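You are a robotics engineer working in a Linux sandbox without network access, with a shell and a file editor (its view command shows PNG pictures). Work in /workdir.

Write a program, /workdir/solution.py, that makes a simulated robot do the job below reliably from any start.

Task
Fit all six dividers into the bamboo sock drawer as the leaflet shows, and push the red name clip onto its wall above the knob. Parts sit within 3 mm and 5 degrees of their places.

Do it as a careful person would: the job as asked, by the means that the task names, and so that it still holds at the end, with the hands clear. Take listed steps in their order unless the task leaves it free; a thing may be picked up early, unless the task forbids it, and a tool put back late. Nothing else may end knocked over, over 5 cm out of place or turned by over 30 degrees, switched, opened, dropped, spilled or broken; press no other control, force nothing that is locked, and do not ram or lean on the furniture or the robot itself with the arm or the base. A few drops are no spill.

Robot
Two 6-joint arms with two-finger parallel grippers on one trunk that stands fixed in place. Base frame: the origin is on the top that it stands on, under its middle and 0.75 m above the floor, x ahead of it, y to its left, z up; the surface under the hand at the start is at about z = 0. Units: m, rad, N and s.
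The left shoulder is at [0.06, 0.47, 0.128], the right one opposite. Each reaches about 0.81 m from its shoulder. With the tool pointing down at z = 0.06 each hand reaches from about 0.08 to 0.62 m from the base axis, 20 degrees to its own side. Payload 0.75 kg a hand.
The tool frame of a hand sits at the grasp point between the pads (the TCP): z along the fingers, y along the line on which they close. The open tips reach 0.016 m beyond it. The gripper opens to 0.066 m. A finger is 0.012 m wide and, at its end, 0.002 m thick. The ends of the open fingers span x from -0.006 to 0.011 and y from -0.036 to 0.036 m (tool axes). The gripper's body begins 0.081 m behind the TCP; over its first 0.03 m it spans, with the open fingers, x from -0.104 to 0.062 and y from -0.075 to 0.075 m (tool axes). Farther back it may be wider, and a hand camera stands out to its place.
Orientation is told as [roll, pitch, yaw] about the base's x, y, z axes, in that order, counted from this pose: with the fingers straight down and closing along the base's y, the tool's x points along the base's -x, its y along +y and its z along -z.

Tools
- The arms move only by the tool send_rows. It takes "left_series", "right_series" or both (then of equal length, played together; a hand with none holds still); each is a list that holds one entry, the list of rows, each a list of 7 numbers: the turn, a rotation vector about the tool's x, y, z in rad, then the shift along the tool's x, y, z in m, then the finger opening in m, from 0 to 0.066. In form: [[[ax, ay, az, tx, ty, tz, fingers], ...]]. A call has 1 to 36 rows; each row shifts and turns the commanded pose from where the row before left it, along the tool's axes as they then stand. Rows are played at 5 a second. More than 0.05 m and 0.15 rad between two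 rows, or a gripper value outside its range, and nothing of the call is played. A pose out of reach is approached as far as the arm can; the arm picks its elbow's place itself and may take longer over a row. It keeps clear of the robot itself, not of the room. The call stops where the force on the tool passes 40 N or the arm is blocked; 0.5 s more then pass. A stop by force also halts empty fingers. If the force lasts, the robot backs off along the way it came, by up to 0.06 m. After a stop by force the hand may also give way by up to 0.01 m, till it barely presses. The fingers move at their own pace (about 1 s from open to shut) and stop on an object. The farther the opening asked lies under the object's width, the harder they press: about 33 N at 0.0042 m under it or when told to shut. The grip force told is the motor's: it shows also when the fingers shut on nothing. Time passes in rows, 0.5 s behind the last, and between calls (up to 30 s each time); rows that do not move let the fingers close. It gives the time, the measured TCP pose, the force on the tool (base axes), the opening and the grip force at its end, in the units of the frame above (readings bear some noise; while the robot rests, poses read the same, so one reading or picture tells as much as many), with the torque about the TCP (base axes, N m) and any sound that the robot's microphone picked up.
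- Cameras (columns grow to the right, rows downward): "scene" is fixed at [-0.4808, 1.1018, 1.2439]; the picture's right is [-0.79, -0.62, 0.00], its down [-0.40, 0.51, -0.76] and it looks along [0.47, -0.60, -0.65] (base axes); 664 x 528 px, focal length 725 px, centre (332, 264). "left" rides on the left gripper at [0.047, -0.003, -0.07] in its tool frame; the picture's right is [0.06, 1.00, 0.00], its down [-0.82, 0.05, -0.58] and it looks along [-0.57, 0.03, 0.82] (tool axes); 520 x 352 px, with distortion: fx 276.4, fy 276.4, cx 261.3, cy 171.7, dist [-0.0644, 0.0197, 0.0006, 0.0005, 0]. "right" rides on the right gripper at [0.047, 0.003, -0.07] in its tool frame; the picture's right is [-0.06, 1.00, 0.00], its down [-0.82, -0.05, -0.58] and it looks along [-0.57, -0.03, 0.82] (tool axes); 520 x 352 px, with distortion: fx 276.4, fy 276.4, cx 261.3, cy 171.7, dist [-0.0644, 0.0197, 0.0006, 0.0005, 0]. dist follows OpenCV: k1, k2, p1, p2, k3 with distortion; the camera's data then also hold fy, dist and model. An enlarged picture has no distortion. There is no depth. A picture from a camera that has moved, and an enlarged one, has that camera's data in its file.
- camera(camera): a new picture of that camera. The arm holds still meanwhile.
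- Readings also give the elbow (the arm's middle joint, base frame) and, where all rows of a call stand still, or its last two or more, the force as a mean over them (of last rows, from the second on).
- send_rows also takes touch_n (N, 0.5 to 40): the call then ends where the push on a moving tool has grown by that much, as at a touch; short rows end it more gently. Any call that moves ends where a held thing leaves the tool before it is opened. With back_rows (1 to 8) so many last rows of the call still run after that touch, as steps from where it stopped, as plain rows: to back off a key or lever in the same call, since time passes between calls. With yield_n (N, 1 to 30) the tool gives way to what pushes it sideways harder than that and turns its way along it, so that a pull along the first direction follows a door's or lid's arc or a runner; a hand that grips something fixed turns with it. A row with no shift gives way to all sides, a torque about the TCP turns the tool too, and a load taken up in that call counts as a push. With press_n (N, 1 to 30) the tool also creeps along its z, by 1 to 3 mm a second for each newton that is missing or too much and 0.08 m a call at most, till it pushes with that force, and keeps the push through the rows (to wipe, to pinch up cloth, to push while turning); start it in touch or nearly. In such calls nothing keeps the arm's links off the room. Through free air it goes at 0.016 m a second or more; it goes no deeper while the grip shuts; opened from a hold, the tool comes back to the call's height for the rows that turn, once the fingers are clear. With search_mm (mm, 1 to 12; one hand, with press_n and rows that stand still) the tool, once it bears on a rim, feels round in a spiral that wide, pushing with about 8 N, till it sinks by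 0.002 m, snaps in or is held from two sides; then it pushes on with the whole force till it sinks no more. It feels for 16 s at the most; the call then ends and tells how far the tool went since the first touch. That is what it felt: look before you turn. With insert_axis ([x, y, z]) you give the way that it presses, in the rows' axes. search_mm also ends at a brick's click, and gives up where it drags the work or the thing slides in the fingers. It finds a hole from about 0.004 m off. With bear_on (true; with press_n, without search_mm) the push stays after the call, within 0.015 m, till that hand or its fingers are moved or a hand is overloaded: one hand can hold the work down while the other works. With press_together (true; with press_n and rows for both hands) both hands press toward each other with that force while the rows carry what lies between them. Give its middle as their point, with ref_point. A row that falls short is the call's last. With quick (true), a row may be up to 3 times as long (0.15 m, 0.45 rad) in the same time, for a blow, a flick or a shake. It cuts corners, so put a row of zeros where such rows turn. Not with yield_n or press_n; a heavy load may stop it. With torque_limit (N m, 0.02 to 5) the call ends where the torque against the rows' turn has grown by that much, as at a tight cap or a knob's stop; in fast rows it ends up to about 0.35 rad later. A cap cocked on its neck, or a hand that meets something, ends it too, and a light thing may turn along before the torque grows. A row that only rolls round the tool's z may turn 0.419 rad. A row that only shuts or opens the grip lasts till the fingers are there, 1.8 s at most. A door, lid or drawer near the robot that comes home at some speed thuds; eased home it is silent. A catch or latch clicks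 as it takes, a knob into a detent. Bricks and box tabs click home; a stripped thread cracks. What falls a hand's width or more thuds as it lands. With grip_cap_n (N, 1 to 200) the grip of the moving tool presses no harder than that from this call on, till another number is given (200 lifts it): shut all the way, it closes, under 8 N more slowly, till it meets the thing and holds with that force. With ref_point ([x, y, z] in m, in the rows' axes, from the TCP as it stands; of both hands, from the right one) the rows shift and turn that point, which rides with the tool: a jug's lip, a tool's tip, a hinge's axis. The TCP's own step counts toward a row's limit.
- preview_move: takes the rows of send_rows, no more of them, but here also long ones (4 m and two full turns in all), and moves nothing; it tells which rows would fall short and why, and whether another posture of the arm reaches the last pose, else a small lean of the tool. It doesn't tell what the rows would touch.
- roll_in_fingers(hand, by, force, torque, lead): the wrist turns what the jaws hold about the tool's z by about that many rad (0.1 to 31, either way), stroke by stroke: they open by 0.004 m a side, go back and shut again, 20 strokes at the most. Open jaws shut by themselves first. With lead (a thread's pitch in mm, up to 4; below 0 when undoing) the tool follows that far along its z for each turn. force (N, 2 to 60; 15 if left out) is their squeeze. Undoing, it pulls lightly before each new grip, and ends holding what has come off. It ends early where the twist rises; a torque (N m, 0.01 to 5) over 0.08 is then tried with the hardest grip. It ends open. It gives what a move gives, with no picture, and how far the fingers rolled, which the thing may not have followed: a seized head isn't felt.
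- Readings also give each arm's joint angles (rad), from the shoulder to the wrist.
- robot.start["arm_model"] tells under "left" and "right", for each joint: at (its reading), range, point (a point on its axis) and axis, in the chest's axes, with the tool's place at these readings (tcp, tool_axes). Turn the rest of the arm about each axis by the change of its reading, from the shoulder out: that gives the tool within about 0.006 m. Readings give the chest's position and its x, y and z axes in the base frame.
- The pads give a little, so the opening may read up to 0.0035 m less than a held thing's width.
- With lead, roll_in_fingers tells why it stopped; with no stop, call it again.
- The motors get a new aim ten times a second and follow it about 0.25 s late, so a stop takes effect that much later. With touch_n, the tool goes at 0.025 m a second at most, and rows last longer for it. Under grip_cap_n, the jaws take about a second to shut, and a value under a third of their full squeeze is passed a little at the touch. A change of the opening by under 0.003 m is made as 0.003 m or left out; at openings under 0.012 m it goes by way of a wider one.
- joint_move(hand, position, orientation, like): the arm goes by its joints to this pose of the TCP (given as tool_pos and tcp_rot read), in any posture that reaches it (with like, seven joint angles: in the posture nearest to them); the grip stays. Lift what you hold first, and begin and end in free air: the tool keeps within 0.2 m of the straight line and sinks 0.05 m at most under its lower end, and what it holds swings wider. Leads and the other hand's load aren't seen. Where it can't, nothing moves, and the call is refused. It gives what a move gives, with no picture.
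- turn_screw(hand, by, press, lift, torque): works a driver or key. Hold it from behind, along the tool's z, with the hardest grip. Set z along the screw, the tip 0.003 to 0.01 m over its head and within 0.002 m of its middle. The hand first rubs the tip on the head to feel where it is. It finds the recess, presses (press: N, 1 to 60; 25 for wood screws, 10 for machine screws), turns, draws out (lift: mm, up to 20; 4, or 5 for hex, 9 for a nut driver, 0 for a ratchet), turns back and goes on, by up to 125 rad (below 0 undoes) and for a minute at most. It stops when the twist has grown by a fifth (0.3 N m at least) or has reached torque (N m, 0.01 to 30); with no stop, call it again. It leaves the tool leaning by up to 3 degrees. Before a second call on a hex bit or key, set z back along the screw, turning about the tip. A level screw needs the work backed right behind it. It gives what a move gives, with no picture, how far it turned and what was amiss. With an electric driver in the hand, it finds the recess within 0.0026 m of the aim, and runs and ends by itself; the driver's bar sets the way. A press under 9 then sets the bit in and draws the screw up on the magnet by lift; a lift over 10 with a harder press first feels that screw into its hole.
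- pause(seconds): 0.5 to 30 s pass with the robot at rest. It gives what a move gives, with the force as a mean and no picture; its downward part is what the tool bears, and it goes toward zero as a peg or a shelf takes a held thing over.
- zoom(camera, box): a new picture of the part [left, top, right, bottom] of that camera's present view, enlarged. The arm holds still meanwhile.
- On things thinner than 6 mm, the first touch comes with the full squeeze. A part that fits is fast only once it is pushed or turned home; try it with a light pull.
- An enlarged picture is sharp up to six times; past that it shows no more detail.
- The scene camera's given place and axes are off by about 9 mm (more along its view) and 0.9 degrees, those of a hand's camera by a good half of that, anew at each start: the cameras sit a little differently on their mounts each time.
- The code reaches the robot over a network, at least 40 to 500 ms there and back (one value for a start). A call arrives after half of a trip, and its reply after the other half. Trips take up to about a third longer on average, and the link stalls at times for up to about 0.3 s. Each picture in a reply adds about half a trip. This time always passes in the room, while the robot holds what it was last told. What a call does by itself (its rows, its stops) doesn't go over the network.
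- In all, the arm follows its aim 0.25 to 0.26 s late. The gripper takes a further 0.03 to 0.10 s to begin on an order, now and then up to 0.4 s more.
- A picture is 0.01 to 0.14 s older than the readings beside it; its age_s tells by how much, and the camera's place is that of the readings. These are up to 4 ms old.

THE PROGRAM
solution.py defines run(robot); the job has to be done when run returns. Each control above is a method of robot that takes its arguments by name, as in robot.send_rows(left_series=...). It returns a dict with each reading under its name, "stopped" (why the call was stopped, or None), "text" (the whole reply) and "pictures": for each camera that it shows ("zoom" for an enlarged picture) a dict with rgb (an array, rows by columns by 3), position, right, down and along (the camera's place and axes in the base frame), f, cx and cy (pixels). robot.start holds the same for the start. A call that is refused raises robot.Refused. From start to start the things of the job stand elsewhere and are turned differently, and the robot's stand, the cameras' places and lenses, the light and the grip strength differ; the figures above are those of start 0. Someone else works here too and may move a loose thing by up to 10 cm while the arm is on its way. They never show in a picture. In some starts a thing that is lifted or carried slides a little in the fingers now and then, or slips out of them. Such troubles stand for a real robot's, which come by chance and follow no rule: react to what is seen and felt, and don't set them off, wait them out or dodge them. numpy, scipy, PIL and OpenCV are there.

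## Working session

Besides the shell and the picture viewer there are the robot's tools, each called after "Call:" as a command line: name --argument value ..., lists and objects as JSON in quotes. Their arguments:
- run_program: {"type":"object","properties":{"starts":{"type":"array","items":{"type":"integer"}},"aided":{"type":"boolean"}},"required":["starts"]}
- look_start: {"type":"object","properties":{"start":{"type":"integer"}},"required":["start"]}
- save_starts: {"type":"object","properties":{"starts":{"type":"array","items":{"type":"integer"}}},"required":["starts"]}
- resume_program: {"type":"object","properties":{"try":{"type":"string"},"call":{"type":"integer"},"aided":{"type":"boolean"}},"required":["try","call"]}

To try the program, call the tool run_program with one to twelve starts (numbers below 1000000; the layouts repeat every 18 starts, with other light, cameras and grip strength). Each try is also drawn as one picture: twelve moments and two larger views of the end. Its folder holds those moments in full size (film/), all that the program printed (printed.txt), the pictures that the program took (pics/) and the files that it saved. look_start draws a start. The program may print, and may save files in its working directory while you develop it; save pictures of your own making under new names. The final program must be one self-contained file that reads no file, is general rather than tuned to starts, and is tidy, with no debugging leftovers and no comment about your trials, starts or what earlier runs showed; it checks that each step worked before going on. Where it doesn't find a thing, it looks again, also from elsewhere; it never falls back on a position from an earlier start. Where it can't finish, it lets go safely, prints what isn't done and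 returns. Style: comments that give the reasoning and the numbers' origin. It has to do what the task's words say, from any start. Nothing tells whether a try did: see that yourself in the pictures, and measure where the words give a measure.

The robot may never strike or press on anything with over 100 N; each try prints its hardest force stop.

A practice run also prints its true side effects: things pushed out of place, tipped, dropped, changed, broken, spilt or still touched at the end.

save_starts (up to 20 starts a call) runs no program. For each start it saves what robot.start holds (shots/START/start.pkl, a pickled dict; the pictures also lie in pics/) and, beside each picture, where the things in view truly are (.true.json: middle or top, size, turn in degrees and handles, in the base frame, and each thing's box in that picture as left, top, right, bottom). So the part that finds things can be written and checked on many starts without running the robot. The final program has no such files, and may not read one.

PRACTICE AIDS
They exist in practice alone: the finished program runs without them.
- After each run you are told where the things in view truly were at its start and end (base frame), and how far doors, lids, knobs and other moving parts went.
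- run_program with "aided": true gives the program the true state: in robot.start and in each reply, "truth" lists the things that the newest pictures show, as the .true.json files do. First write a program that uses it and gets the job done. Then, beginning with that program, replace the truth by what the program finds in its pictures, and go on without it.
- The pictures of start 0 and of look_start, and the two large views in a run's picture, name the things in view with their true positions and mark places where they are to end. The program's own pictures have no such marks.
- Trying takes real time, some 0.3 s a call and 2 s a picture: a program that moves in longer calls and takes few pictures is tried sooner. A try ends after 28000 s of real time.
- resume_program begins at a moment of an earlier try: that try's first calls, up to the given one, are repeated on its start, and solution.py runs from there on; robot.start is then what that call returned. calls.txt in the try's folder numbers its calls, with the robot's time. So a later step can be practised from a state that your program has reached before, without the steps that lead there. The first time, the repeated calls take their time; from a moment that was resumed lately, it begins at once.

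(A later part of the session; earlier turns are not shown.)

Call:
run_program --starts '[114,115,116,117,118,119,120,121,122,123,124,125]'

```text
start 114: the program ran to its end; ended at 892 s after 448 calls; force stops 0; side effects: none; picture: runs/026_start114/film.png
truly, at the start (base frame, m): bamboo sock drawer middle [0.397, 0.16, 0.045], turned -90.0 degrees; long divider middle [0.392, 0.44, 0.038], turned 0.0 degrees; long divider middle [0.392, 0.385, 0.038], turned 0.0 degrees; short divider middle [0.352, -0.065, 0.038], turned 0.0 degrees; short divider middle [0.352, -0.11, 0.038], turned 0.0 degrees; short divider middle [0.352, -0.155, 0.038], turned 0.0 degrees; short divider middle [0.352, -0.2, 0.038], turned 0.0 degrees; red name clip middle [0.472, 0.513, 0.022], turned 166.0 degrees; grey work board middle [0.392, 0.16, 0.01], turned -90.0 degrees; sock drawer leaflet middle [0.71, 0.157, 0.133], turned -91.0 degrees
truly, at the end (base frame, m): bamboo sock drawer middle [0.397, 0.16, 0.045], turned -90.0 degrees; long divider middle [0.374, 0.16, 0.05], turned -90.0 degrees; long divider middle [0.438, 0.16, 0.05], turned -90.0 degrees; short divider middle [0.406, 0.253, 0.05], turned 180.0 degrees; short divider middle [0.406, 0.191, 0.05], turned 0.0 degrees; short divider middle [0.406, 0.128, 0.05], turned 0.0 degrees; short divider middle [0.405, 0.068, 0.05], turned 0.0 degrees; red name clip middle [0.307, 0.16, 0.071], turned -91.0 degrees; sponge middle [0.26, -0.52, 0.016]; grey work board middle [0.392, 0.16, 0.01], turned -90.0 degrees; base tier left door middle [0.331, 0.637, 0.121], turned to 0.0 degrees (shut 0.0, open 150.0); base tier door frame middle [0.44, 0.637, 0.096], turned to 90.0 degrees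 (shut 0.0, open 90.0); base tier right door middle [0.549, 0.637, 0.121], turned to 0.0 degrees (shut 0.0, open 150.0); spray bottle trigger middle [0.494, -0.709, 0.225], turned to -0.0 degrees (shut 0.0, open 20.0); marker pen middle [0.35, -0.72, 0.009], turned -15.0 degrees
truly, parts that move: spray bottle trigger turns from 0 (shut) to 20 (open) degrees: -0 at the start, -0 to -0 on the way, -0 at the end; base tier left door turns from 0 (shut) to 150 (open) degrees: 0 at the start, 0 to 0 on the way, 0 at the end; base tier door frame turns from 0 (shut) to 90 (open) degrees: 90 at the start, 90 to 90 on the way, 90 at the end; base tier right door turns from 0 (shut) to 150 (open) degrees: 0 at the start, 0 to 0 on the way, 0 at the end; base tier left side panel turns from 0 (shut) to 90 (open) degrees: 90 at the start, 90 to 90 on the way, 90 at the end; base tier front snap bead slides from 0 (shut) to 4 (open) mm: 0 at the start, 0 to 0 on the way, 0 at the end

start 115: the program ran to its end; ended at 715 s after 447 calls; force stops 0; side effects: none; picture: runs/026_start115/film.png
truly, at the start (base frame, m): bamboo sock drawer middle [0.395, 0.058, 0.045], turned -5.0 degrees; long divider middle [0.392, 0.39, 0.038], turned 0.0 degrees; long divider middle [0.392, 0.335, 0.038], turned 0.0 degrees; short divider middle [0.352, -0.115, 0.038], turned 0.0 degrees; short divider middle [0.352, -0.16, 0.038], turned 0.0 degrees; short divider middle [0.352, -0.205, 0.038], turned 0.0 degrees; short divider middle [0.352, -0.25, 0.038], turned 0.0 degrees; red name clip middle [0.451, 0.463, 0.022], turned 138.0 degrees; grey work board middle [0.392, 0.11, 0.01], turned -90.0 degrees; sock drawer leaflet middle [0.704, 0.11, 0.133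], turned -90.0 degrees
truly, at the end (base frame, m): bamboo sock drawer middle [0.394, 0.056, 0.045], turned -5.0 degrees; long divider middle [0.392, 0.034, 0.05], turned -5.0 degrees; long divider middle [0.398, 0.098, 0.05], turned 175.0 degrees; short divider middle [0.302, 0.074, 0.05], turned -95.0 degrees; short divider middle [0.363, 0.068, 0.05], turned 85.0 degrees; short divider middle [0.425, 0.063, 0.05], turned 85.0 degrees; short divider middle [0.487, 0.057, 0.05], turned -95.0 degrees; red name clip middle [0.386, -0.033, 0.071], turned -5.0 degrees; base tier left door middle [0.331, 0.587, 0.121], turned to 0.0 degrees (shut 0.0, open 150.0); sponge middle [0.26, -0.57, 0.016]; base tier door frame middle [0.44, 0.587, 0.096], turned to 90.0 degrees (shut 0.0, open 90.0); grey work board middle [0.392, 0.11, 0.01], turned -90.0 degrees; base tier right door middle [0.549, 0.587, 0.121], turned to 0.0 degrees (shut 0.0, open 150.0)
truly, parts that move: base tier door frame turns from 0 (shut) to 90 (open) degrees: 90 at the start, 90 to 90 on the way, 90 at the end; base tier left door turns from 0 (shut) to 150 (open) degrees: 0 at the start, 0 to 0 on the way, 0 at the end; base tier right door turns from 0 (shut) to 150 (open) degrees: 0 at the start, 0 to 0 on the way, 0 at the end; base tier left side panel turns from 0 (shut) to 90 (open) degrees: 90 at the start, 90 to 90 on the way, 90 at the end

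start 116: the program ran to its end; ended at 702 s after 391 calls; force stops 0; side effects: none; picture: runs/026_start116/film.png
truly, at the start (base frame, m): bamboo sock drawer middle [0.355, 0.131, 0.045], turned -22.0 degrees; long divider middle [0.392, 0.39, 0.038], turned 0.0 degrees; long divider middle [0.392, 0.335, 0.038], turned 0.0 degrees; short divider middle [0.352, -0.115, 0.038], turned 0.0 degrees; short divider middle [0.352, -0.16, 0.038], turned 0.0 degrees; short divider middle [0.352, -0.205, 0.038], turned 0.0 degrees; short divider middle [0.352, -0.25, 0.038], turned 0.0 degrees; red name clip middle [0.484, 0.48, 0.022], turned 57.0 degrees; grey work board middle [0.392, 0.11, 0.01], turned -90.0 degrees; base tier left door middle [0.331, 0.587, 0.121], turned to 0.0 degrees (shut 0.0, open 150.0); sock drawer leaflet middle [0.709, 0.09, 0.133], turned -89.0 degrees
truly, at the end (base frame, m): bamboo sock drawer middle [0.355, 0.131, 0.045], turned -22.0 degrees; long divider middle [0.348, 0.111, 0.05], turned -22.0 degrees; long divider middle [0.372, 0.17, 0.05], turned 158.0 degrees; short divider middle [0.273, 0.174, 0.05], turned -112.0 degrees; short divider middle [0.331, 0.152, 0.05], turned 68.0 degrees; short divider middle [0.389, 0.129, 0.05], turned -112.0 degrees; short divider middle [0.446, 0.106, 0.05], turned 68.0 degrees; red name clip middle [0.322, 0.047, 0.071], turned 158.0 degrees; sponge middle [0.26, -0.57, 0.016]; base tier left door middle [0.331, 0.587, 0.121], turned to 0.0 degrees (shut 0.0, open 150.0); grey work board middle [0.392, 0.11, 0.01], turned -90.0 degrees; base tier door frame middle [0.44, 0.587, 0.096], turned to 90.0 degrees (shut 0.0, open 90.0); base tier right door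 middle [0.549, 0.587, 0.121], turned to 0.0 degrees (shut 0.0, open 150.0)
truly, parts that move: base tier left door turns from 0 (shut) to 150 (open) degrees: 0 at the start, 0 to 0 on the way, 0 at the end; spray bottle trigger turns from 0 (shut) to 20 (open) degrees: -0 at the start, -0 to -0 on the way, -0 at the end; base tier door frame turns from 0 (shut) to 90 (open) degrees: 90 at the start, 90 to 90 on the way, 90 at the end; base tier right door turns from 0 (shut) to 150 (open) degrees: 0 at the start, 0 to 0 on the way, 0 at the end; base tier left side panel turns from 0 (shut) to 90 (open) degrees: 90 at the start, 90 to 90 on the way, 90 at the end; base tier front snap bead slides from 0 (shut) to 4 (open) mm: 0 at the start, 0 to 0 on the way, 0 at the end; base tier right side panel turns from 0 (shut) to 90 (open) degrees: 90 at the start, 90 to 90 on the way, 90 at the end

start 117: the program ran to its end; ended at 1376 s after 614 calls; force stops 0; side effects: none; picture: runs/026_start117/film.png
truly, at the start (base frame, m): bamboo sock drawer middle [0.371, 0.16, 0.045], turned 45.0 degrees; long divider middle [0.392, 0.44, 0.038], turned 0.0 degrees; long divider middle [0.392, 0.385, 0.038], turned 0.0 degrees; short divider middle [0.352, -0.065, 0.038], turned 0.0 degrees; short divider middle [0.352, -0.11, 0.038], turned 0.0 degrees; short divider middle [0.352, -0.155, 0.038], turned 0.0 degrees; short divider middle [0.352, -0.2, 0.038], turned 0.0 degrees; red name clip middle [0.466, 0.533, 0.022], turned 114.0 degrees; grey work board middle [0.392, 0.16, 0.01], turned -90.0 degrees; sock drawer leaflet middle [0.704, 0.16, 0.133], turned -90.0 degrees; base tier front snap bead middle [0.44, 0.639, 0.217],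 slid to 0.0 (shut 0.0, open 0.004); base tier left door middle [0.331, 0.637, 0.121], turned to 0.0 degrees (shut 0.0, open 150.0); base tier door frame middle [0.44, 0.637, 0.096], turned to 90.0 degrees (shut 0.0, open 90.0)
truly, at the end (base frame, m): bamboo sock drawer middle [0.371, 0.16, 0.045], turned 45.0 degrees; long divider middle [0.387, 0.144, 0.05], turned -135.0 degrees; long divider middle [0.342, 0.189, 0.05], turned -135.0 degrees; short divider middle [0.429, 0.232, 0.05], turned -45.0 degrees; short divider middle [0.386, 0.188, 0.05], turned -45.0 degrees; short divider middle [0.342, 0.144, 0.05], turned -45.0 degrees; short divider middle [0.299, 0.101, 0.05], turned -45.0 degrees; red name clip middle [0.434, 0.096, 0.071], turned -135.0 degrees; sponge middle [0.26, -0.52, 0.016]; grey work board middle [0.392, 0.16, 0.01], turned -90.0 degrees; base tier left door middle [0.331, 0.637, 0.121], turned to 0.0 degrees (shut 0.0, open 150.0); base tier front snap bead middle [0.44, 0.639, 0.217], slid to 0.0 (shut 0.0, open 0.004); base tier door frame middle [0.44, 0.637, 0.096], turned to 90.0 degrees (shut 0.0, open 90.0); marker pen middle [0.35, -0.72, 0.009], turned -15.0 degrees
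truly, parts that move: base tier front snap bead slides from 0 (shut) to 4 (open) mm: 0 at the start, 0 to 0 on the way, 0 at the end; base tier left door turns from 0 (shut) to 150 (open) degrees: 0 at the start, 0 to 0 on the way, 0 at the end; base tier door frame turns from 0 (shut) to 90 (open) degrees: 90 at the start, 90 to 90 on the way, 90 at the end; base tier right door turns from 0 (shut) to 150 (open) degrees: 0 at the start, 0 to 0 on the way, 0 at the end; base tier left side panel turns from 0 (shut) to 90 (open) degrees: 90 at the start, 90 to 90 on the way, 90 at the end
long divider: it slipped out of the left hand

start 118: the program ran to its end; ended at 933 s after 486 calls; force stops 0; side effects: none; picture: runs/026_start118/film.png
truly, at the start (base frame, m): bamboo sock drawer middle [0.364, 0.105, 0.045], turned -172.0 degrees; long divider middle [0.392, 0.39, 0.038], turned 0.0 degrees; long divider middle [0.392, 0.335, 0.038], turned 0.0 degrees; short divider middle [0.352, -0.115, 0.038], turned 0.0 degrees; short divider middle [0.352, -0.16, 0.038], turned 0.0 degrees; short divider middle [0.352, -0.205, 0.038], turned 0.0 degrees; short divider middle [0.352, -0.25, 0.038], turned 0.0 degrees; red name clip middle [0.453, 0.53, 0.022], turned 135.0 degrees; grey work board middle [0.392, 0.11, 0.01], turned -90.0 degrees; base tier front snap bead middle [0.44, 0.589, 0.217], slid to 0.0 (shut 0.0, open 0.004); base tier left door middle [0.331, 0.587, 0.121], turned to 0.0 degrees (shut 0.0, open 150.0)
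truly, at the end (base frame, m): bamboo sock drawer middle [0.364, 0.105, 0.045], turned -172.0 degrees; long divider middle [0.369, 0.063, 0.05], turned 8.0 degrees; long divider middle [0.36, 0.126, 0.05], turned -172.0 degrees; short divider middle [0.456, 0.107, 0.05], turned -82.0 degrees; short divider middle [0.395, 0.098, 0.05], turned -83.0 degrees; short divider middle [0.334, 0.09, 0.05], turned 98.0 degrees; short divider middle [0.272, 0.082, 0.05], turned 97.0 degrees; red name clip middle [0.351, 0.194, 0.071], turned -172.0 degrees; base tier left door middle [0.331, 0.587, 0.121], turned to 0.0 degrees (shut 0.0, open 150.0); sponge middle [0.26, -0.57, 0.016]; base tier front snap bead middle [0.44, 0.589, 0.217], slid to 0.0 (shut 0.0, open 0.004); grey work board middle [0.392, 0.11, 0.01], turned -90.0 degrees; base tier door frame middle [0.44, 0.587, 0.096], turned to 90.0 degrees (shut 0.0, open 90.0); base tier right door middle [0.549, 0.587, 0.121], turned to 0.0 degrees (shut 0.0, open 150.0)
truly, parts that move: base tier front snap bead slides from 0 (shut) to 4 (open) mm: 0 at the start, 0 to 0 on the way, 0 at the end; base tier left door turns from 0 (shut) to 150 (open) degrees: 0 at the start, 0 to 0 on the way, 0 at the end; base tier door frame turns from 0 (shut) to 90 (open) degrees: 90 at the start, 90 to 90 on the way, 90 at the end; base tier right door turns from 0 (shut) to 150 (open) degrees: 0 at the start, 0 to 0 on the way, 0 at the end; base tier left side panel turns from 0 (shut) to 90 (open) degrees: 90 at the start, 90 to 90 on the way, 90 at the end; base tier right side panel turns from 0 (shut) to 90 (open) degrees: 90 at the start, 90 to 90 on the way, 90 at the end

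start 119: the program ran to its end; ended at 670 s after 433 calls; force stops 0; side effects: none; picture: runs/026_start119/film.png
truly, at the start (base frame, m): bamboo sock drawer middle [0.38, 0.164, 0.045], turned 123.0 degrees; long divider middle [0.392, 0.44, 0.038], turned 0.0 degrees; long divider middle [0.392, 0.385, 0.038], turned 0.0 degrees; short divider middle [0.352, -0.065, 0.038], turned 0.0 degrees; short divider middle [0.352, -0.11, 0.038], turned 0.0 degrees; short divider middle [0.352, -0.155, 0.038], turned 0.0 degrees; short divider middle [0.352, -0.2, 0.038], turned 0.0 degrees; red name clip middle [0.421, 0.559, 0.022], turned -82.0 degrees; grey work board middle [0.392, 0.16, 0.01], turned -90.0 degrees; base tier left door middle [0.331, 0.637, 0.121], turned to 0.0 degrees (shut 0.0, open 150.0); sock drawer leaflet middle [0.704, 0.16, 0.133], turned -90.0 degrees; base tier door frame middle [0.44, 0.637, 0.096], turned to 90.0 degrees (shut 0.0, open 90.0); base tier right door middle [0.549, 0.637, 0.121], turned to 0.0 degrees (shut 0.0, open 150.0)
truly, at the end (base frame, m): bamboo sock drawer middle [0.38, 0.164, 0.045], turned 123.0 degrees; long divider middle [0.398, 0.177, 0.05], turned -57.0 degrees; long divider middle [0.345, 0.141, 0.05], turned 123.0 degrees; short divider middle [0.321, 0.237, 0.05], turned -147.0 degrees; short divider middle [0.355, 0.185, 0.05], turned -147.0 degrees; short divider middle [0.389, 0.133, 0.05], turned 33.0 degrees; short divider middle [0.423, 0.082, 0.05], turned 34.0 degrees; red name clip middle [0.454, 0.215, 0.071], turned -58.0 degrees; grey work board middle [0.392, 0.16, 0.01], turned -90.0 degrees; base tier left door middle [0.331, 0.637, 0.121], turned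 to 0.0 degrees (shut 0.0, open 150.0); base tier door frame middle [0.44, 0.637, 0.096], turned to 90.0 degrees (shut 0.0, open 90.0); base tier right door middle [0.549, 0.637, 0.121], turned to 0.0 degrees (shut 0.0, open 150.0)
truly, parts that move: base tier left door turns from 0 (shut) to 150 (open) degrees: 0 at the start, 0 to 0 on the way, 0 at the end; base tier door frame turns from 0 (shut) to 90 (open) degrees: 90 at the start, 90 to 90 on the way, 90 at the end; base tier right door turns from 0 (shut) to 150 (open) degrees: 0 at the start, 0 to 0 on the way, 0 at the end; base tier front snap bead slides from 0 (shut) to 4 (open) mm: 0 at the start, 0 to 0 on the way, 0 at the end; base tier left side panel turns from 0 (shut) to 90 (open) degrees: 90 at the start, 90 to 90 on the way, 90 at the end

start 120: the program ran to its end; ended at 973 s after 520 calls; force stops 1, the hardest at 43 N; side effects: none; picture: runs/026_start120/film.png
truly, at the start (base frame, m): bamboo sock drawer middle [0.339, 0.147, 0.045], turned -156.0 degrees; long divider middle [0.392, 0.39, 0.038], turned 0.0 degrees; long divider middle [0.392, 0.335, 0.038], turned 0.0 degrees; short divider middle [0.352, -0.115, 0.038], turned 0.0 degrees; short divider middle [0.352, -0.16, 0.038], turned 0.0 degrees; short divider middle [0.352, -0.205, 0.038], turned 0.0 degrees; short divider middle [0.352, -0.25, 0.038], turned 0.0 degrees; red name clip middle [0.437, 0.495, 0.022], turned 36.0 degrees; grey work board middle [0.392, 0.11, 0.01], turned -90.0 degrees; base tier front snap bead middle [0.432, 0.579, 0.217], slid to 0.0 (shut 0.0, open 0.004); base tier left door middle [0.323, 0.577, 0.121], turned to 0.0 degrees (shut 0.0, open 150.0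); sock drawer leaflet middle [0.705, 0.182, 0.133], turned -90.0 degrees
truly, at the end (base frame, m): bamboo sock drawer middle [0.339, 0.147, 0.045], turned -156.0 degrees; long divider middle [0.356, 0.108, 0.05], turned -156.0 degrees; long divider middle [0.33, 0.166, 0.05], turned -156.0 degrees; short divider middle [0.429, 0.175, 0.05], turned -66.0 degrees; short divider middle [0.372, 0.149, 0.05], turned -66.0 degrees; short divider middle [0.315, 0.125, 0.05], turned -66.0 degrees; short divider middle [0.259, 0.1, 0.05], turned -66.0 degrees; red name clip middle [0.302, 0.228, 0.071], turned -156.0 degrees; base tier left door middle [0.323, 0.577, 0.121], turned to 0.0 degrees (shut 0.0, open 150.0); base tier front snap bead middle [0.432, 0.579, 0.217], slid to 0.0 (shut 0.0, open 0.004); sponge middle [0.26, -0.57, 0.016]; base tier door frame middle [0.432, 0.577, 0.096], turned to 90.0 degrees (shut 0.0, open 90.0); grey work board middle [0.392, 0.11, 0.01], turned -90.0 degrees; base tier right door middle [0.541, 0.576, 0.121], turned to 0.0 degrees (shut 0.0, open 150.0)
truly, parts that move: base tier front snap bead slides from 0 (shut) to 4 (open) mm: 0 at the start, 0 to 0 on the way, 0 at the end; base tier left door turns from 0 (shut) to 150 (open) degrees: 0 at the start, 0 to 0 on the way, 0 at the end; base tier door frame turns from 0 (shut) to 90 (open) degrees: 90 at the start, 90 to 90 on the way, 90 at the end; base tier right door turns from 0 (shut) to 150 (open) degrees: 0 at the start, 0 to 0 on the way, 0 at the end; base tier left side panel turns from 0 (shut) to 90 (open) degrees: 90 at the start, 90 to 90 on the way, 90 at the end; base tier right side panel turns from 0 (shut) to 90 (open) degrees: 90 at the start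, 90 to 90 on the way, 90 at the end
short divider: stopped in row 7 (right hand): the force on the tool passed its limit at 43 N (the readings are from after the stop); the commanded pose is now the measured one

start 121: the program ran to its end; ended at 812 s after 489 calls; force stops 0; side effects: none; picture: runs/026_start121/film.png
truly, at the start (base frame, m): bamboo sock drawer middle [0.344, 0.109, 0.045], turned -160.0 degrees; long divider middle [0.392, 0.39, 0.038], turned 0.0 degrees; long divider middle [0.392, 0.335, 0.038], turned 0.0 degrees; short divider middle [0.352, -0.115, 0.038], turned 0.0 degrees; short divider middle [0.352, -0.16, 0.038], turned 0.0 degrees; short divider middle [0.352, -0.205, 0.038], turned 0.0 degrees; short divider middle [0.352, -0.25, 0.038], turned 0.0 degrees; red name clip middle [0.45, 0.432, 0.022], turned 61.0 degrees; grey work board middle [0.392, 0.11, 0.01], turned -90.0 degrees; sock drawer leaflet middle [0.713, 0.074, 0.133], turned -89.0 degrees
truly, at the end (base frame, m): bamboo sock drawer middle [0.344, 0.109, 0.045], turned -160.0 degrees; long divider middle [0.336, 0.129, 0.05], turned 20.0 degrees; long divider middle [0.358, 0.069, 0.05], turned -160.0 degrees; short divider middle [0.434, 0.132, 0.05], turned -70.0 degrees; short divider middle [0.377, 0.11, 0.05], turned -70.0 degrees; short divider middle [0.318, 0.088, 0.05], turned 110.0 degrees; short divider middle [0.26, 0.067, 0.05], turned -70.0 degrees; red name clip middle [0.313, 0.193, 0.071], turned 20.0 degrees; base tier left door middle [0.315, 0.587, 0.121], turned to 0.0 degrees (shut 0.0, open 150.0); base tier front snap bead middle [0.424, 0.59, 0.217], slid to 0.0 (shut 0.0, open 0.004); sponge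 middle [0.26, -0.57, 0.016]; base tier door frame middle [0.424, 0.588, 0.096], turned to 90.0 degrees (shut 0.0, open 90.0); grey work board middle [0.392, 0.11, 0.01], turned -90.0 degrees; base tier right door middle [0.533, 0.587, 0.121], turned to 0.0 degrees (shut 0.0, open 150.0)
truly, parts that move: base tier front snap bead slides from 0 (shut) to 4 (open) mm: 0 at the start, 0 to 0 on the way, 0 at the end; base tier door frame turns from 0 (shut) to 90 (open) degrees: 90 at the start, 90 to 90 on the way, 90 at the end; base tier right door turns from 0 (shut) to 150 (open) degrees: 0 at the start, 0 to 0 on the way, 0 at the end; base tier left door turns from 0 (shut) to 150 (open) degrees: 0 at the start, 0 to 0 on the way, 0 at the end; base tier left side panel turns from 0 (shut) to 90 (open) degrees: 90 at the start, 90 to 90 on the way, 90 at the end; base tier right side panel turns from 0 (shut) to 90 (open) degrees: 90 at the start, 90 to 90 on the way, 90 at the end

start 122: the program ran to its end; ended at 1095 s after 452 calls; force stops 0; side effects: none; picture: runs/026_start122/film.png
truly, at the start (base frame, m): bamboo sock drawer middle [0.36, 0.142, 0.045], turned 178.0 degrees; long divider middle [0.392, 0.44, 0.038], turned 0.0 degrees; long divider middle [0.392, 0.385, 0.038], turned 0.0 degrees; short divider middle [0.352, -0.065, 0.038], turned 0.0 degrees; short divider middle [0.352, -0.11, 0.038], turned 0.0 degrees; short divider middle [0.352, -0.155, 0.038], turned 0.0 degrees; short divider middle [0.352, -0.2, 0.038], turned 0.0 degrees; red name clip middle [0.359, 0.528, 0.022], turned -18.0 degrees; grey work board middle [0.392, 0.16, 0.01], turned -90.0 degrees; base tier left door middle [0.331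, 0.637, 0.121], turned to 0.0 degrees (shut 0.0, open 150.0); sock drawer leaflet middle [0.704, 0.16, 0.133], turned -90.0 degrees; base tier door frame middle [0.44, 0.637, 0.096], turned to 90.0 degrees (shut 0.0, open 90.0)
truly, at the end (base frame, m): bamboo sock drawer middle [0.361, 0.142, 0.045], turned 178.0 degrees; long divider middle [0.359, 0.1, 0.05], turned -2.0 degrees; long divider middle [0.362, 0.164, 0.05], turned -2.0 degrees; short divider middle [0.268, 0.135, 0.05], turned -92.0 degrees; short divider middle [0.329, 0.133, 0.05], turned -92.0 degrees; short divider middle [0.392, 0.131, 0.05], turned 88.0 degrees; short divider middle [0.454, 0.129, 0.05], turned 88.0 degrees; red name clip middle [0.363, 0.232, 0.071], turned -3.0 degrees; sponge middle [0.26, -0.52, 0.016]; grey work board middle [0.392, 0.16, 0.01], turned -90.0 degrees; base tier left door middle [0.331, 0.637, 0.121], turned to 0.0 degrees (shut 0.0, open 150.0); base tier door frame middle [0.44, 0.637, 0.096], turned to 90.0 degrees (shut 0.0, open 90.0); base tier right door middle [0.549, 0.637, 0.121], turned to 0.0 degrees (shut 0.0, open 150.0)
truly, parts that move: base tier left door turns from 0 (shut) to 150 (open) degrees: 0 at the start, 0 to 0 on the way, 0 at the end; base tier door frame turns from 0 (shut) to 90 (open) degrees: 90 at the start, 90 to 90 on the way, 90 at the end; base tier right door turns from 0 (shut) to 150 (open) degrees: 0 at the start, 0 to 0 on the way, 0 at the end; base tier left side panel turns from 0 (shut) to 90 (open) degrees: 90 at the start, 90 to 90 on the way, 90 at the end; base tier front snap bead slides from 0 (shut) to 4 (open) mm: 0 at the start, 0 to 0 on the way, 0 at the end

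start 123: the program ran to its end; ended at 1106 s after 513 calls; force stops 0; side effects: none; picture: runs/026_start123/film.png
truly, at the start (base frame, m): bamboo sock drawer middle [0.438, 0.147, 0.045], turned -86.0 degrees; long divider middle [0.392, 0.39, 0.038], turned 0.0 degrees; long divider middle [0.392, 0.335, 0.038], turned 0.0 degrees; short divider middle [0.352, -0.115, 0.038], turned 0.0 degrees; short divider middle [0.352, -0.16, 0.038], turned 0.0 degrees; short divider middle [0.352, -0.205, 0.038], turned 0.0 degrees; short divider middle [0.352, -0.25, 0.038], turned 0.0 degrees; red name clip middle [0.386, 0.419, 0.022], turned -170.0 degrees; grey work board middle [0.392, 0.11, 0.01], turned -90.0 degrees; sock drawer leaflet middle [0.71, 0.073, 0.133], turned -91.0 degrees; base tier left door middle [0.331, 0.587, 0.121], turned to 0.0 degrees (shut 0.0, open 150.0)
truly, at the end (base frame, m): bamboo sock drawer middle [0.438, 0.147, 0.045], turned -86.0 degrees; long divider middle [0.481, 0.15, 0.05], turned -86.0 degrees; long divider middle [0.417, 0.146, 0.05], turned -86.0 degrees; short divider middle [0.443, 0.24, 0.05], turned 4.0 degrees; short divider middle [0.447, 0.178, 0.05], turned -176.0 degrees; short divider middle [0.451, 0.116, 0.05], turned -176.0 degrees; short divider middle [0.455, 0.056, 0.05], turned -176.0 degrees; red name clip middle [0.348, 0.143, 0.071], turned 94.0 degrees; base tier left door middle [0.331, 0.587, 0.121], turned to 0.0 degrees (shut 0.0, open 150.0); sponge middle [0.26, -0.57, 0.016]; base tier door frame middle [0.44, 0.587, 0.096], turned to 90.0 degrees (shut 0.0, open 90.0); grey work board middle [0.392, 0.11, 0.01], turned -90.0 degrees; base tier right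 door middle [0.549, 0.587, 0.121], turned to 0.0 degrees (shut 0.0, open 150.0)
truly, parts that move: base tier left door turns from 0 (shut) to 150 (open) degrees: 0 at the start, 0 to 0 on the way, 0 at the end; base tier door frame turns from 0 (shut) to 90 (open) degrees: 90 at the start, 90 to 90 on the way, 90 at the end; base tier right door turns from 0 (shut) to 150 (open) degrees: 0 at the start, 0 to 0 on the way, 0 at the end; base tier left side panel turns from 0 (shut) to 90 (open) degrees: 90 at the start, 90 to 90 on the way, 90 at the end; base tier front snap bead slides from 0 (shut) to 4 (open) mm: 0 at the start, 0 to 0 on the way, 0 at the end

start 124: the program ran to its end; ended at 966 s after 479 calls; force stops 0; side effects: none; picture: runs/026_start124/film.png
truly, at the start (base frame, m): bamboo sock drawer middle [0.389, 0.127, 0.045], turned -152.0 degrees; long divider middle [0.392, 0.39, 0.038], turned 0.0 degrees; long divider middle [0.392, 0.335, 0.038], turned 0.0 degrees; short divider middle [0.352, -0.115, 0.038], turned 0.0 degrees; short divider middle [0.352, -0.16, 0.038], turned 0.0 degrees; short divider middle [0.352, -0.205, 0.038], turned 0.0 degrees; short divider middle [0.352, -0.25, 0.038], turned 0.0 degrees; red name clip middle [0.474, 0.449, 0.022], turned -113.0 degrees; grey work board middle [0.392, 0.11, 0.01], turned -90.0 degrees; sock drawer leaflet middle [0.704, 0.11, 0.133], turned -90.0 degrees; base tier front snap bead middle [0.451, 0.582, 0.217], slid to 0.0 (shut 0.0, open 0.004); base tier left door middle [0.342, 0.579, 0.121], turned to 0.0 degrees (shut 0.0, open 150.0)
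truly, at the end (base frame, m): bamboo sock drawer middle [0.389, 0.127, 0.045], turned -152.0 degrees; long divider middle [0.409, 0.089, 0.05], turned 28.0 degrees; long divider middle [0.379, 0.146, 0.05], turned -152.0 degrees; short divider middle [0.476, 0.162, 0.05], turned -62.0 degrees; short divider middle [0.422, 0.133, 0.05], turned -62.0 degrees; short divider middle [0.367, 0.103, 0.05], turned -62.0 degrees; short divider middle [0.312, 0.073, 0.05], turned 118.0 degrees; red name clip middle [0.347, 0.206, 0.071], turned 28.0 degrees; base tier left door middle [0.342, 0.579, 0.121], turned to 0.0 degrees (shut 0.0, open 150.0); sponge middle [0.26, -0.57, 0.016]; base tier front snap bead middle [0.451, 0.582, 0.217], slid to 0.0 (shut 0.0, open 0.004); grey work board middle [0.392, 0.11, 0.01], turned -90.0 degrees; base tier door frame middle [0.451, 0.58, 0.096], turned to 90.0 degrees (shut 0.0, open 90.0); base tier right door middle [0.56, 0.58, 0.121], turned to 0.0 degrees (shut 0.0, open 150.0)
truly, parts that move: base tier front snap bead slides from 0 (shut) to 4 (open) mm: 0 at the start, 0 to 0 on the way, 0 at the end; base tier left door turns from 0 (shut) to 150 (open) degrees: 0 at the start, 0 to 0 on the way, 0 at the end; base tier door frame turns from 0 (shut) to 90 (open) degrees: 90 at the start, 90 to 90 on the way, 90 at the end; base tier right door turns from 0 (shut) to 150 (open) degrees: 0 at the start, 0 to 0 on the way, 0 at the end; base tier left side panel turns from 0 (shut) to 90 (open) degrees: 90 at the start, 90 to 90 on the way, 90 at the end

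start 125: the program ran to its end; ended at 771 s after 456 calls; force stops 0; side effects: none; picture: runs/026_start125/film.png
truly, at the start (base frame, m): bamboo sock drawer middle [0.35, 0.084, 0.045], turned -88.0 degrees; long divider middle [0.392, 0.34, 0.038], turned 0.0 degrees; long divider middle [0.392, 0.285, 0.038], turned 0.0 degrees; short divider middle [0.352, -0.165, 0.038], turned 0.0 degrees; short divider middle [0.352, -0.21, 0.038], turned 0.0 degrees; short divider middle [0.352, -0.255, 0.038], turned 0.0 degrees; short divider middle [0.352, -0.3, 0.038], turned 0.0 degrees; red name clip middle [0.387, 0.45, 0.022], turned 150.0 degrees; grey work board middle [0.392, 0.06, 0.01], turned -90.0 degrees; spray bottle middle [0.53, -0.815, 0.135], turned -10.0 degrees; sock drawer leaflet middle [0.71, 0.029, 0.133], turned -89.0 degrees; base tier left door middle [0.33, 0.536, 0.121], turned to 0.0 degrees (shut 0.0, open 150.0)
truly, at the end (base frame, m): bamboo sock drawer middle [0.35, 0.084, 0.045], turned -88.0 degrees; long divider middle [0.391, 0.085, 0.05], turned 92.0 degrees; long divider middle [0.327, 0.083, 0.05], turned -88.0 degrees; short divider middle [0.356, 0.177, 0.05], turned 2.0 degrees; short divider middle [0.359, 0.115, 0.05], turned -178.0 degrees; short divider middle [0.36, 0.052, 0.05], turned 2.0 degrees; short divider middle [0.363, -0.01, 0.05], turned -178.0 degrees; red name clip middle [0.261, 0.08, 0.071], turned 92.0 degrees; base tier left door middle [0.33, 0.536, 0.121], turned to 0.0 degrees (shut 0.0, open 150.0); base tier door frame middle [0.439, 0.541, 0.096], turned to 90.0 degrees (shut 0.0, open 90.0); base tier right door middle [0.548, 0.546, 0.121], turned to 0.0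 degrees (shut 0.0, open 150.0); grey work board middle [0.392, 0.06, 0.01], turned -90.0 degrees; base tier left side panel middle [0.196, 0.732, 0.122], turned to 90.0 degrees (shut 0.0, open 90.0)
truly, parts that move: base tier left door turns from 0 (shut) to 150 (open) degrees: 0 at the start, 0 to 0 on the way, 0 at the end; base tier door frame turns from 0 (shut) to 90 (open) degrees: 90 at the start, 90 to 90 on the way, 90 at the end; base tier right door turns from 0 (shut) to 150 (open) degrees: 0 at the start, 0 to 0 on the way, 0 at the end; base tier left side panel turns from 0 (shut) to 90 (open) degrees: 90 at the start, 90 to 90 on the way, 90 at the end; base tier front snap bead slides from 0 (shut) to 4 (open) mm: 0 at the start, 0 to 0 on the way, 0 at the end; base tier right side panel turns from 0 (shut) to 90 (open) degrees: 90 at the start, 90 to 90 on the way, 90 at the end
```

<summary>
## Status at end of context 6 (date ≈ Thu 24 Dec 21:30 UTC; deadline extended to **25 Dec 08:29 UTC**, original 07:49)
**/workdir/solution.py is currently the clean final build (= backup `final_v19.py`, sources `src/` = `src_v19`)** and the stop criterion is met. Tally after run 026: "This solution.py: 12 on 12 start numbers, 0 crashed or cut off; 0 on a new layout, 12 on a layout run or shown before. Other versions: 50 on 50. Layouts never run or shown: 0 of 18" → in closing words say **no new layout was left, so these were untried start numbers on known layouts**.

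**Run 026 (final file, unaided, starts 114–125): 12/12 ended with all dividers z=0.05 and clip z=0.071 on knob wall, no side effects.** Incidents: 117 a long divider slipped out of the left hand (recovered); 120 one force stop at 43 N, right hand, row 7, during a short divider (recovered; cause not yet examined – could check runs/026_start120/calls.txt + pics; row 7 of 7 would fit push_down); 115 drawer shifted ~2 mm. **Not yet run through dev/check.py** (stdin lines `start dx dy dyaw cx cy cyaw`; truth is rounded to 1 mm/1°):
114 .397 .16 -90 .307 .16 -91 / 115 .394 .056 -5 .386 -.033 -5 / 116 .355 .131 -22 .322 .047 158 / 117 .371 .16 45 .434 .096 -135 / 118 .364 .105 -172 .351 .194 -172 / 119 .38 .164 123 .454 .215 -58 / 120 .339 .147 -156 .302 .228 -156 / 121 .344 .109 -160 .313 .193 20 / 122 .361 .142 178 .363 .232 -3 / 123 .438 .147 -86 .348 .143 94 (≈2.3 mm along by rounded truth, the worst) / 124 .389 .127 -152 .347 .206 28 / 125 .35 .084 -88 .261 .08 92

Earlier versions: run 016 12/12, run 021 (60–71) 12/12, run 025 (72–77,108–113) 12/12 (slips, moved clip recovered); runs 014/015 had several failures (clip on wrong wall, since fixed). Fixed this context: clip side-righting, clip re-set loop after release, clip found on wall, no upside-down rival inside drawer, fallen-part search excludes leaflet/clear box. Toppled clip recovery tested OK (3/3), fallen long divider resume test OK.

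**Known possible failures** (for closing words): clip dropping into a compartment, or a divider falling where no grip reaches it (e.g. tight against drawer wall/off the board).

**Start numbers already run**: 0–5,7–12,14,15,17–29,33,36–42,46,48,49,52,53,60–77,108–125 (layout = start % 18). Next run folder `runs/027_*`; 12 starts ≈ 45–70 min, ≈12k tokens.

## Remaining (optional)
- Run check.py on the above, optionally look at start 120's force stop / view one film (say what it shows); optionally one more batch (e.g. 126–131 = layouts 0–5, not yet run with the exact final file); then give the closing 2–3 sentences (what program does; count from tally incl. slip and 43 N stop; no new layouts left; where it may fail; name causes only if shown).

```bash
cd /workdir && cmp solution.py final_v19.py && echo same && wc -l solution.py && cat dev/check.py && python3 dev/check.py <<'E'
114 .397 .16 -90 .307 .16 -91
115 .394 .056 -5 .386 -.033 -5
116 .355 .131 -22 .322 .047 158
117 .371 .16 45 .434 .096 -135
118 .364 .105 -172 .351 .194 -172
119 .38 .164 123 .454 .215 -58
120 .339 .147 -156 .302 .228 -156
121 .344 .109 -160 .313 .193 20
122 .361 .142 178 .363 .232 -3
123 .438 .147 -86 .348 .143 94
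124 .389 .127 -152 .347 .206 28
125 .35 .084 -88 .261 .08 92
E
```

```text
same
1959 solution.py
"""stdin lines: start dx dy dyaw cx cy cyaw  -> clip offset along/across the wall (mm), turn."""
import sys,numpy as np
for l in sys.stdin:
    if not l.strip(): continue
    s,dx,dy,yaw,cx,cy,cyaw=map(float,l.split()); a=np.radians(yaw); d=np.array([cx-dx,cy-dy])*1000
    print(int(s),'along %.1f across %.1f turn %.0f'%(d@[np.cos(a),np.sin(a)],d@[-np.sin(a),np.cos(a)]+89.7,(cyaw-yaw+90)%180-90))
114 along -0.0 across -0.3 turn -1
115 along -0.2 across 0.3 turn 0
116 along 0.9 across -0.5 turn 0
117 along -0.7 across -0.1 turn 0
118 along 0.5 across -0.2 turn 0
119 along 2.5 across -0.1 turn -1
120 along 0.9 across 0.7 turn 0
121 along 0.4 across 0.2 turn 0
122 along 1.1 across -0.3 turn -1
123 along -2.3 across -0.4 turn 0
124 along -0.0 across 0.2 turn 0
125 along 0.9 across 0.6 turn 0
```

```bash
cd /workdir && ls runs | tail -30; ls runs/026_start120; cat runs/026_start120/printed.txt; grep -n -i "stop\|force" runs/026_start120/calls.txt | cut -c1-260 | head -30
```

```text
023_start60
023_start61
023_start63
023_start65
023_start68
024_start5
025_start108
025_start109
025_start110
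025_start111
025_start112
025_start113
025_start72
025_start73
025_start74
025_start75
025_start76
025_start77
026_start114
026_start115
026_start116
026_start117
026_start118
026_start119
026_start120
026_start121
026_start122
026_start123
026_start124
026_start125
calls.txt
film
film.png
pics
printed.txt
solution.py
short divider: stopped in row 7 (right hand): the force on the tool passed its limit at 43 N (the readings are from after the stop); the commanded pose is now the measured one
```

The rounded figures put the clip about 2.5 mm along the wall in starts 119 and 123, close to the 3 mm limit. I'll check those two and the force stop in start 120 before closing.

```bash
cd /workdir && cmp solution.py final_v19.py && echo same; wc -l runs/026_start120/calls.txt; cut -c1-170 runs/026_start120/calls.txt | head -20; ls runs/026_start120/pics | wc -l; ls runs/026_start120/film; ls runs/026_start119/pics | tail -20; ls shots | tr '\n' ' '; ls src dev
```

```text
same
520 runs/026_start120/calls.txt
1 1.1 s pause
2 2.0 s joint_move
3 3.2 s pause
4 4.1 s joint_move
5 4.3 s camera
6 4.6 s camera
7 4.8 s camera
8 11.2 s send_rows
9 14.5 s send_rows
10 14.7 s camera
11 15.0 s camera
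12 15.2 s camera
13 20.2 s send_rows
14 27.3 s send_rows
15 27.5 s camera
16 27.8 s camera
17 28.1 s camera
18 33.6 s send_rows
19 37.7 s send_rows
20 37.9 s camera
466
00_0s.png
01_27s.png
02_60s.png
03_130s.png
04_189s.png
05_278s.png
06_446s.png
07_628s.png
08_683s.png
09_736s.png
10_864s.png
11_973s.png
454_zoom.json
454_zoom.png
457_zoom.json
457_zoom.png
458_zoom.json
458_zoom.png
459_zoom.json
459_zoom.png
461_zoom.json
461_zoom.png
462_zoom.json
462_zoom.png
463_zoom.json
463_zoom.png
467_zoom.json
467_zoom.png
468_zoom.json
468_zoom.png
469_zoom.json
469_zoom.png
0 1 10 11 12 13 14 15 16 17 2 3 4 5 6 7 8 9 dev:
__pycache__
allooks.py
base.py
build.sh
check.py
drop.py
dump.py
final.py
fing0.py
fing1.py
groups5.pkl
kin0.py
kin1.py
kin2.py
kinsim.py
looks.py
main.py
mode_clip.py
mont.py
mv1.py
poses5.pkl
rec.py
sim0.py
sub.py
sv.py
t1.py
t10.py
t11.py
t12.py
t13.py
t14.py
t15.py
t16.py
t17.py
t18.py
t19.py
t2.py
t20.py
t21.py
t22.py
t23.py
t24.py
t25.py
t26.py
t27.py
t3.py
t4.py
t40.py
t41.py
t42.py
t43.py
t44.py
t5.py
t6.py
t7.py
t8.py
t9.py
tail.py
util.py
vis.py
why.py

src:
p1_geometry.py
p2_shapes.py
p3_vision.py
p4_arm.py
p5_bench.py
p6_moves.py
p7_plan.py
p8_job.py
```

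View /workdir/runs/026_start120/film.png

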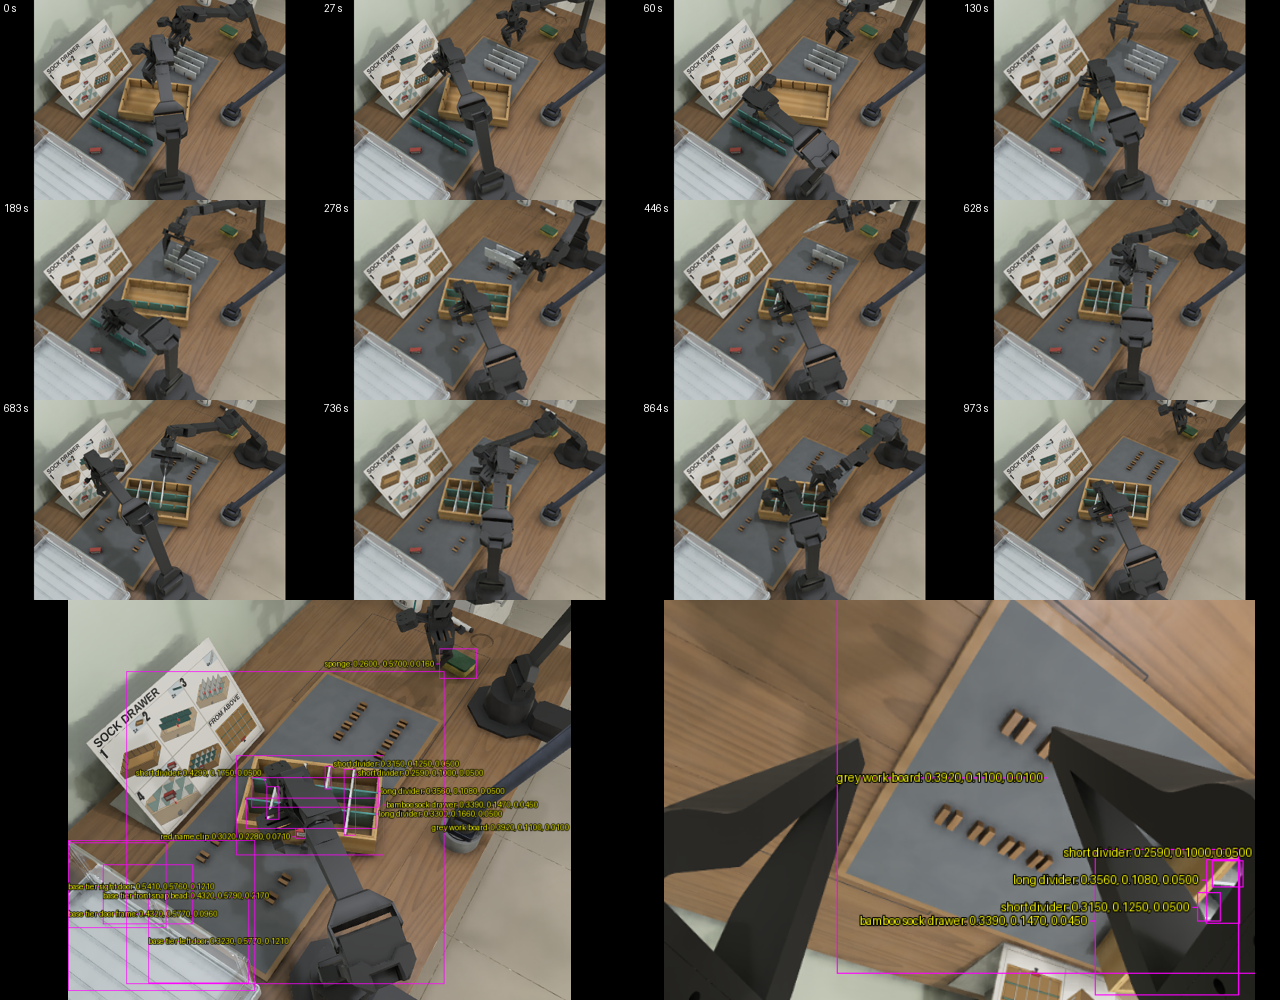

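```bash
cd /workdir && grep -n "^def \|^class \|^    def " solution.py
```

```text
24:class Trouble(Exception):
32:def pose(rotation=np.eye(3), place=(0, 0, 0)):
38:def matrix(vector):
42:def rotvec(R):
50:def shift(x=0.0, y=0.0, z=0.0):
54:def turn(x=0.0, y=0.0, z=0.0):
58:def inverse(T):
62:def apply(T, points):
66:def nudge(T, step):
71:def offset(T, origin):
76:def heading(T):
80:def unit(vectors):
84:def span(reach, step):
89:def cheapest(choices):
122:def shade(rgb):
135:class Shape:
138:    def __init__(self, boxes, edges=()):
159:def drawer_shape():
183:def divider_shape(half, slots, slot_width, slots_up, material):
200:def clip_shape():
217:def board_shape():
226:def hand_shape(opening):
254:class Body:
257:    def __init__(self, shape, T, berth=0.0):
260:    def corners(self):
263:    def middle(self):
266:    def upright(self):
269:    def level(self):
273:    def distances(self, points):
279:def cast(origin, rays, bodies):
311:class Outline:
319:    def __init__(self, owner, axis, points, pixels, normals, change, faint):
325:def agreement(step, size):
334:class View:
338:    def __init__(self, picture, T, doubt, others=(), hand=None):
346:    def screens(self):
349:    def pixels(self, local):
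362:    def project(self, points):
365:    def rays(self, pixels):
375:    def on_level(self, pixels, z):
380:    def shows(self, pixels, margin=3):
383:    def colours(self, pixels):
389:    def lines(self):
396:    def segments(self, hues):
403:    def outline(self, bodies, world, spacing=4, whole=False):
438:    def match(self, outline, reach):
464:    def slopes(self):
472:    def edge_map(self, change, sector, slack):
482:    def rate(self, outline, moves, slack):
503:class Fit:
511:    def __init__(self, views, bodies, world, beliefs=(), reaches=(6, 4, 3, 2, 2), cameras=True):
527:    def edge_rows(self, world, reach):
552:    def belief_rows(self, beliefs, unknowns):
565:    def tally(self, bodies, view=None):
574:    def share(self, *bodies, view=None):
582:    def evidence(self, *bodies):
586:    def covariance(self, thing):
591:def doubt(metres, radians):
595:def standing(metres, radians):
600:def distinct(scores, places, apart, count):
609:def orient(view, bodies, world, reach):
624:def anywhere(points, _):
629:def short_of_clutter(board):
636:def near(T, reach):
640:def level_edges(view, hues, z, shortest, longest, where):
650:def candidates(view, shape, rests, world, where, count, slack=2):
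675:def likeliest(shape, poses, scores, count):
682:def upright_rests(shape, half_length=None, half_width=None, ends=False):
691:def strange_segments(view, shape, world):
706:def edges_in_space(views, shape, world, where):
736:def fallen_candidates(views, shape, world, where, count):
769:class FingerView(View):
772:    def outline(self, bodies=(), world=()):
783:def camera_mount(pictures, nominal):
812:def hand_spheres(opening):
823:class Arm:
826:    def __init__(self, robot, side):
839:    def read(self, reply):
855:    def links(self, q):
862:    def joints(self, T):
875:    def reaches(q):
880:    def joint_errors(self, q):
884:    def ends(self):
887:    def true_links(self, q):
892:    def tool(self, q=None):
896:    def solve(self, T, margin=0.0):
904:    def calibrate(self):
919:    def bodies(self, q=None):
924:    def clearance(self, q, obstacles, opening=None, loaded=True):
939:    def friction(self, q):
946:    def send(self, commands):
961:    def take_up(self):
973:    def follow(self, path):
986:    def sweep(self, stops, pace=1.0):
994:    def line(self, goal, pace=0.4):
1003:    def trim(self, goal, point=np.eye(4), within=0.5 * MM):
1022:    def push_down(self, force):
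1028:    def set_fingers(self, opening):
1033:def jacobian(place, q):
1038:def tool_pose(x, y, z, roll, pitch, yaw):
1042:def camera_pose(picture):
1047:def rows_between(a, b):
1053:def ease(rows):
1070:def overlap(a, b):
1076:def rolled(body, angle):
1082:def knob_vote(drawer, views, world):
1101:def without_arms(views):
1116:class Bench:
1119:    def __init__(self, robot):
1129:    def holder(self, body):
1132:    def loose(self):
1135:    def front(self):
1139:    def view(self, arm=None, points=None):
1162:    def belief(self, body, views):
1181:    def whole(self, body):
1185:    def share(self, fit, body):
1188:    def fit(self, views, reaches=(8, 5, 3, 2, 2)):
1200:    def search(self, shape, views, where=anywhere, unsure=(0.01, 0.01, MM, 0.02, 0.005, 0.1)):
1231:    def rivals(self, body, views):
1248:    def put(self, body, T, views):
1258:    def explain(self, views, targets):
1294:    def look(self, targets, arms, points=()):
1317:    def map_table(self, scene, closeups):
1341:    def calibrate(self, arm, views):
1358:    def take_stock(self, views):
1375:    def add_parts(self, views, least):
1402:def box(x, y, z, T=np.eye(4)):
1406:class Mover(Bench):
1409:    def __init__(self, robot):
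1413:    def other(self, arm):
1416:    def surroundings(self):
1426:    def obstacles(self, but):
1432:    def route(self, arm, goal):
1460:    def go_to_any(self, arm, poses):
1470:    def travel(self, arm, T):
1476:    def park(self, arm):
1481:    def watch(self, arm, body):
1505:    def survey(self):
1534:def grips(shape, faces, places, tilts, depths):
1573:def width_in(shape, grip):
1577:def squared(shape, grip):
1584:def strain(q):
1589:def hands_fit(shape, given, taken):
1596:class Planner(Mover):
1601:    def can(self, arm, part, T, grip, lift=LIFT, leeway=0):
1614:    def way_in(self, arm, part, grip, place):
1626:    def meeting(self, giver, part, given, taken):
1651:    def free_spot(self, arm, part, grip, roll, takers=()):
1673:    def ways(self, part, place, leeway):
1708:def ends_off(part, goal, height=0.0):
1714:class Job(Planner):
1717:    def __init__(self, robot):
1721:    def take(self, arm, part, grip):
1739:    def shut(self, arm, part):
1746:    def release(self, arm):
1750:    def let_go(self, arm):
1754:    def hand_over(self, giver, part, T, grip):
1761:    def set_down(self, arm, part, T):
1767:    def insert(self, arm, part, seat):
1835:    def seat_of(self, part, place):
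1846:    def advance(self, part, place, leeway):
1866:    def back_off(self):
1879:    def put_away(self):
1888:    def fill(self, shape, place):
1921:    def places(self):
1932:    def work(self):
1952:def run(robot):
```

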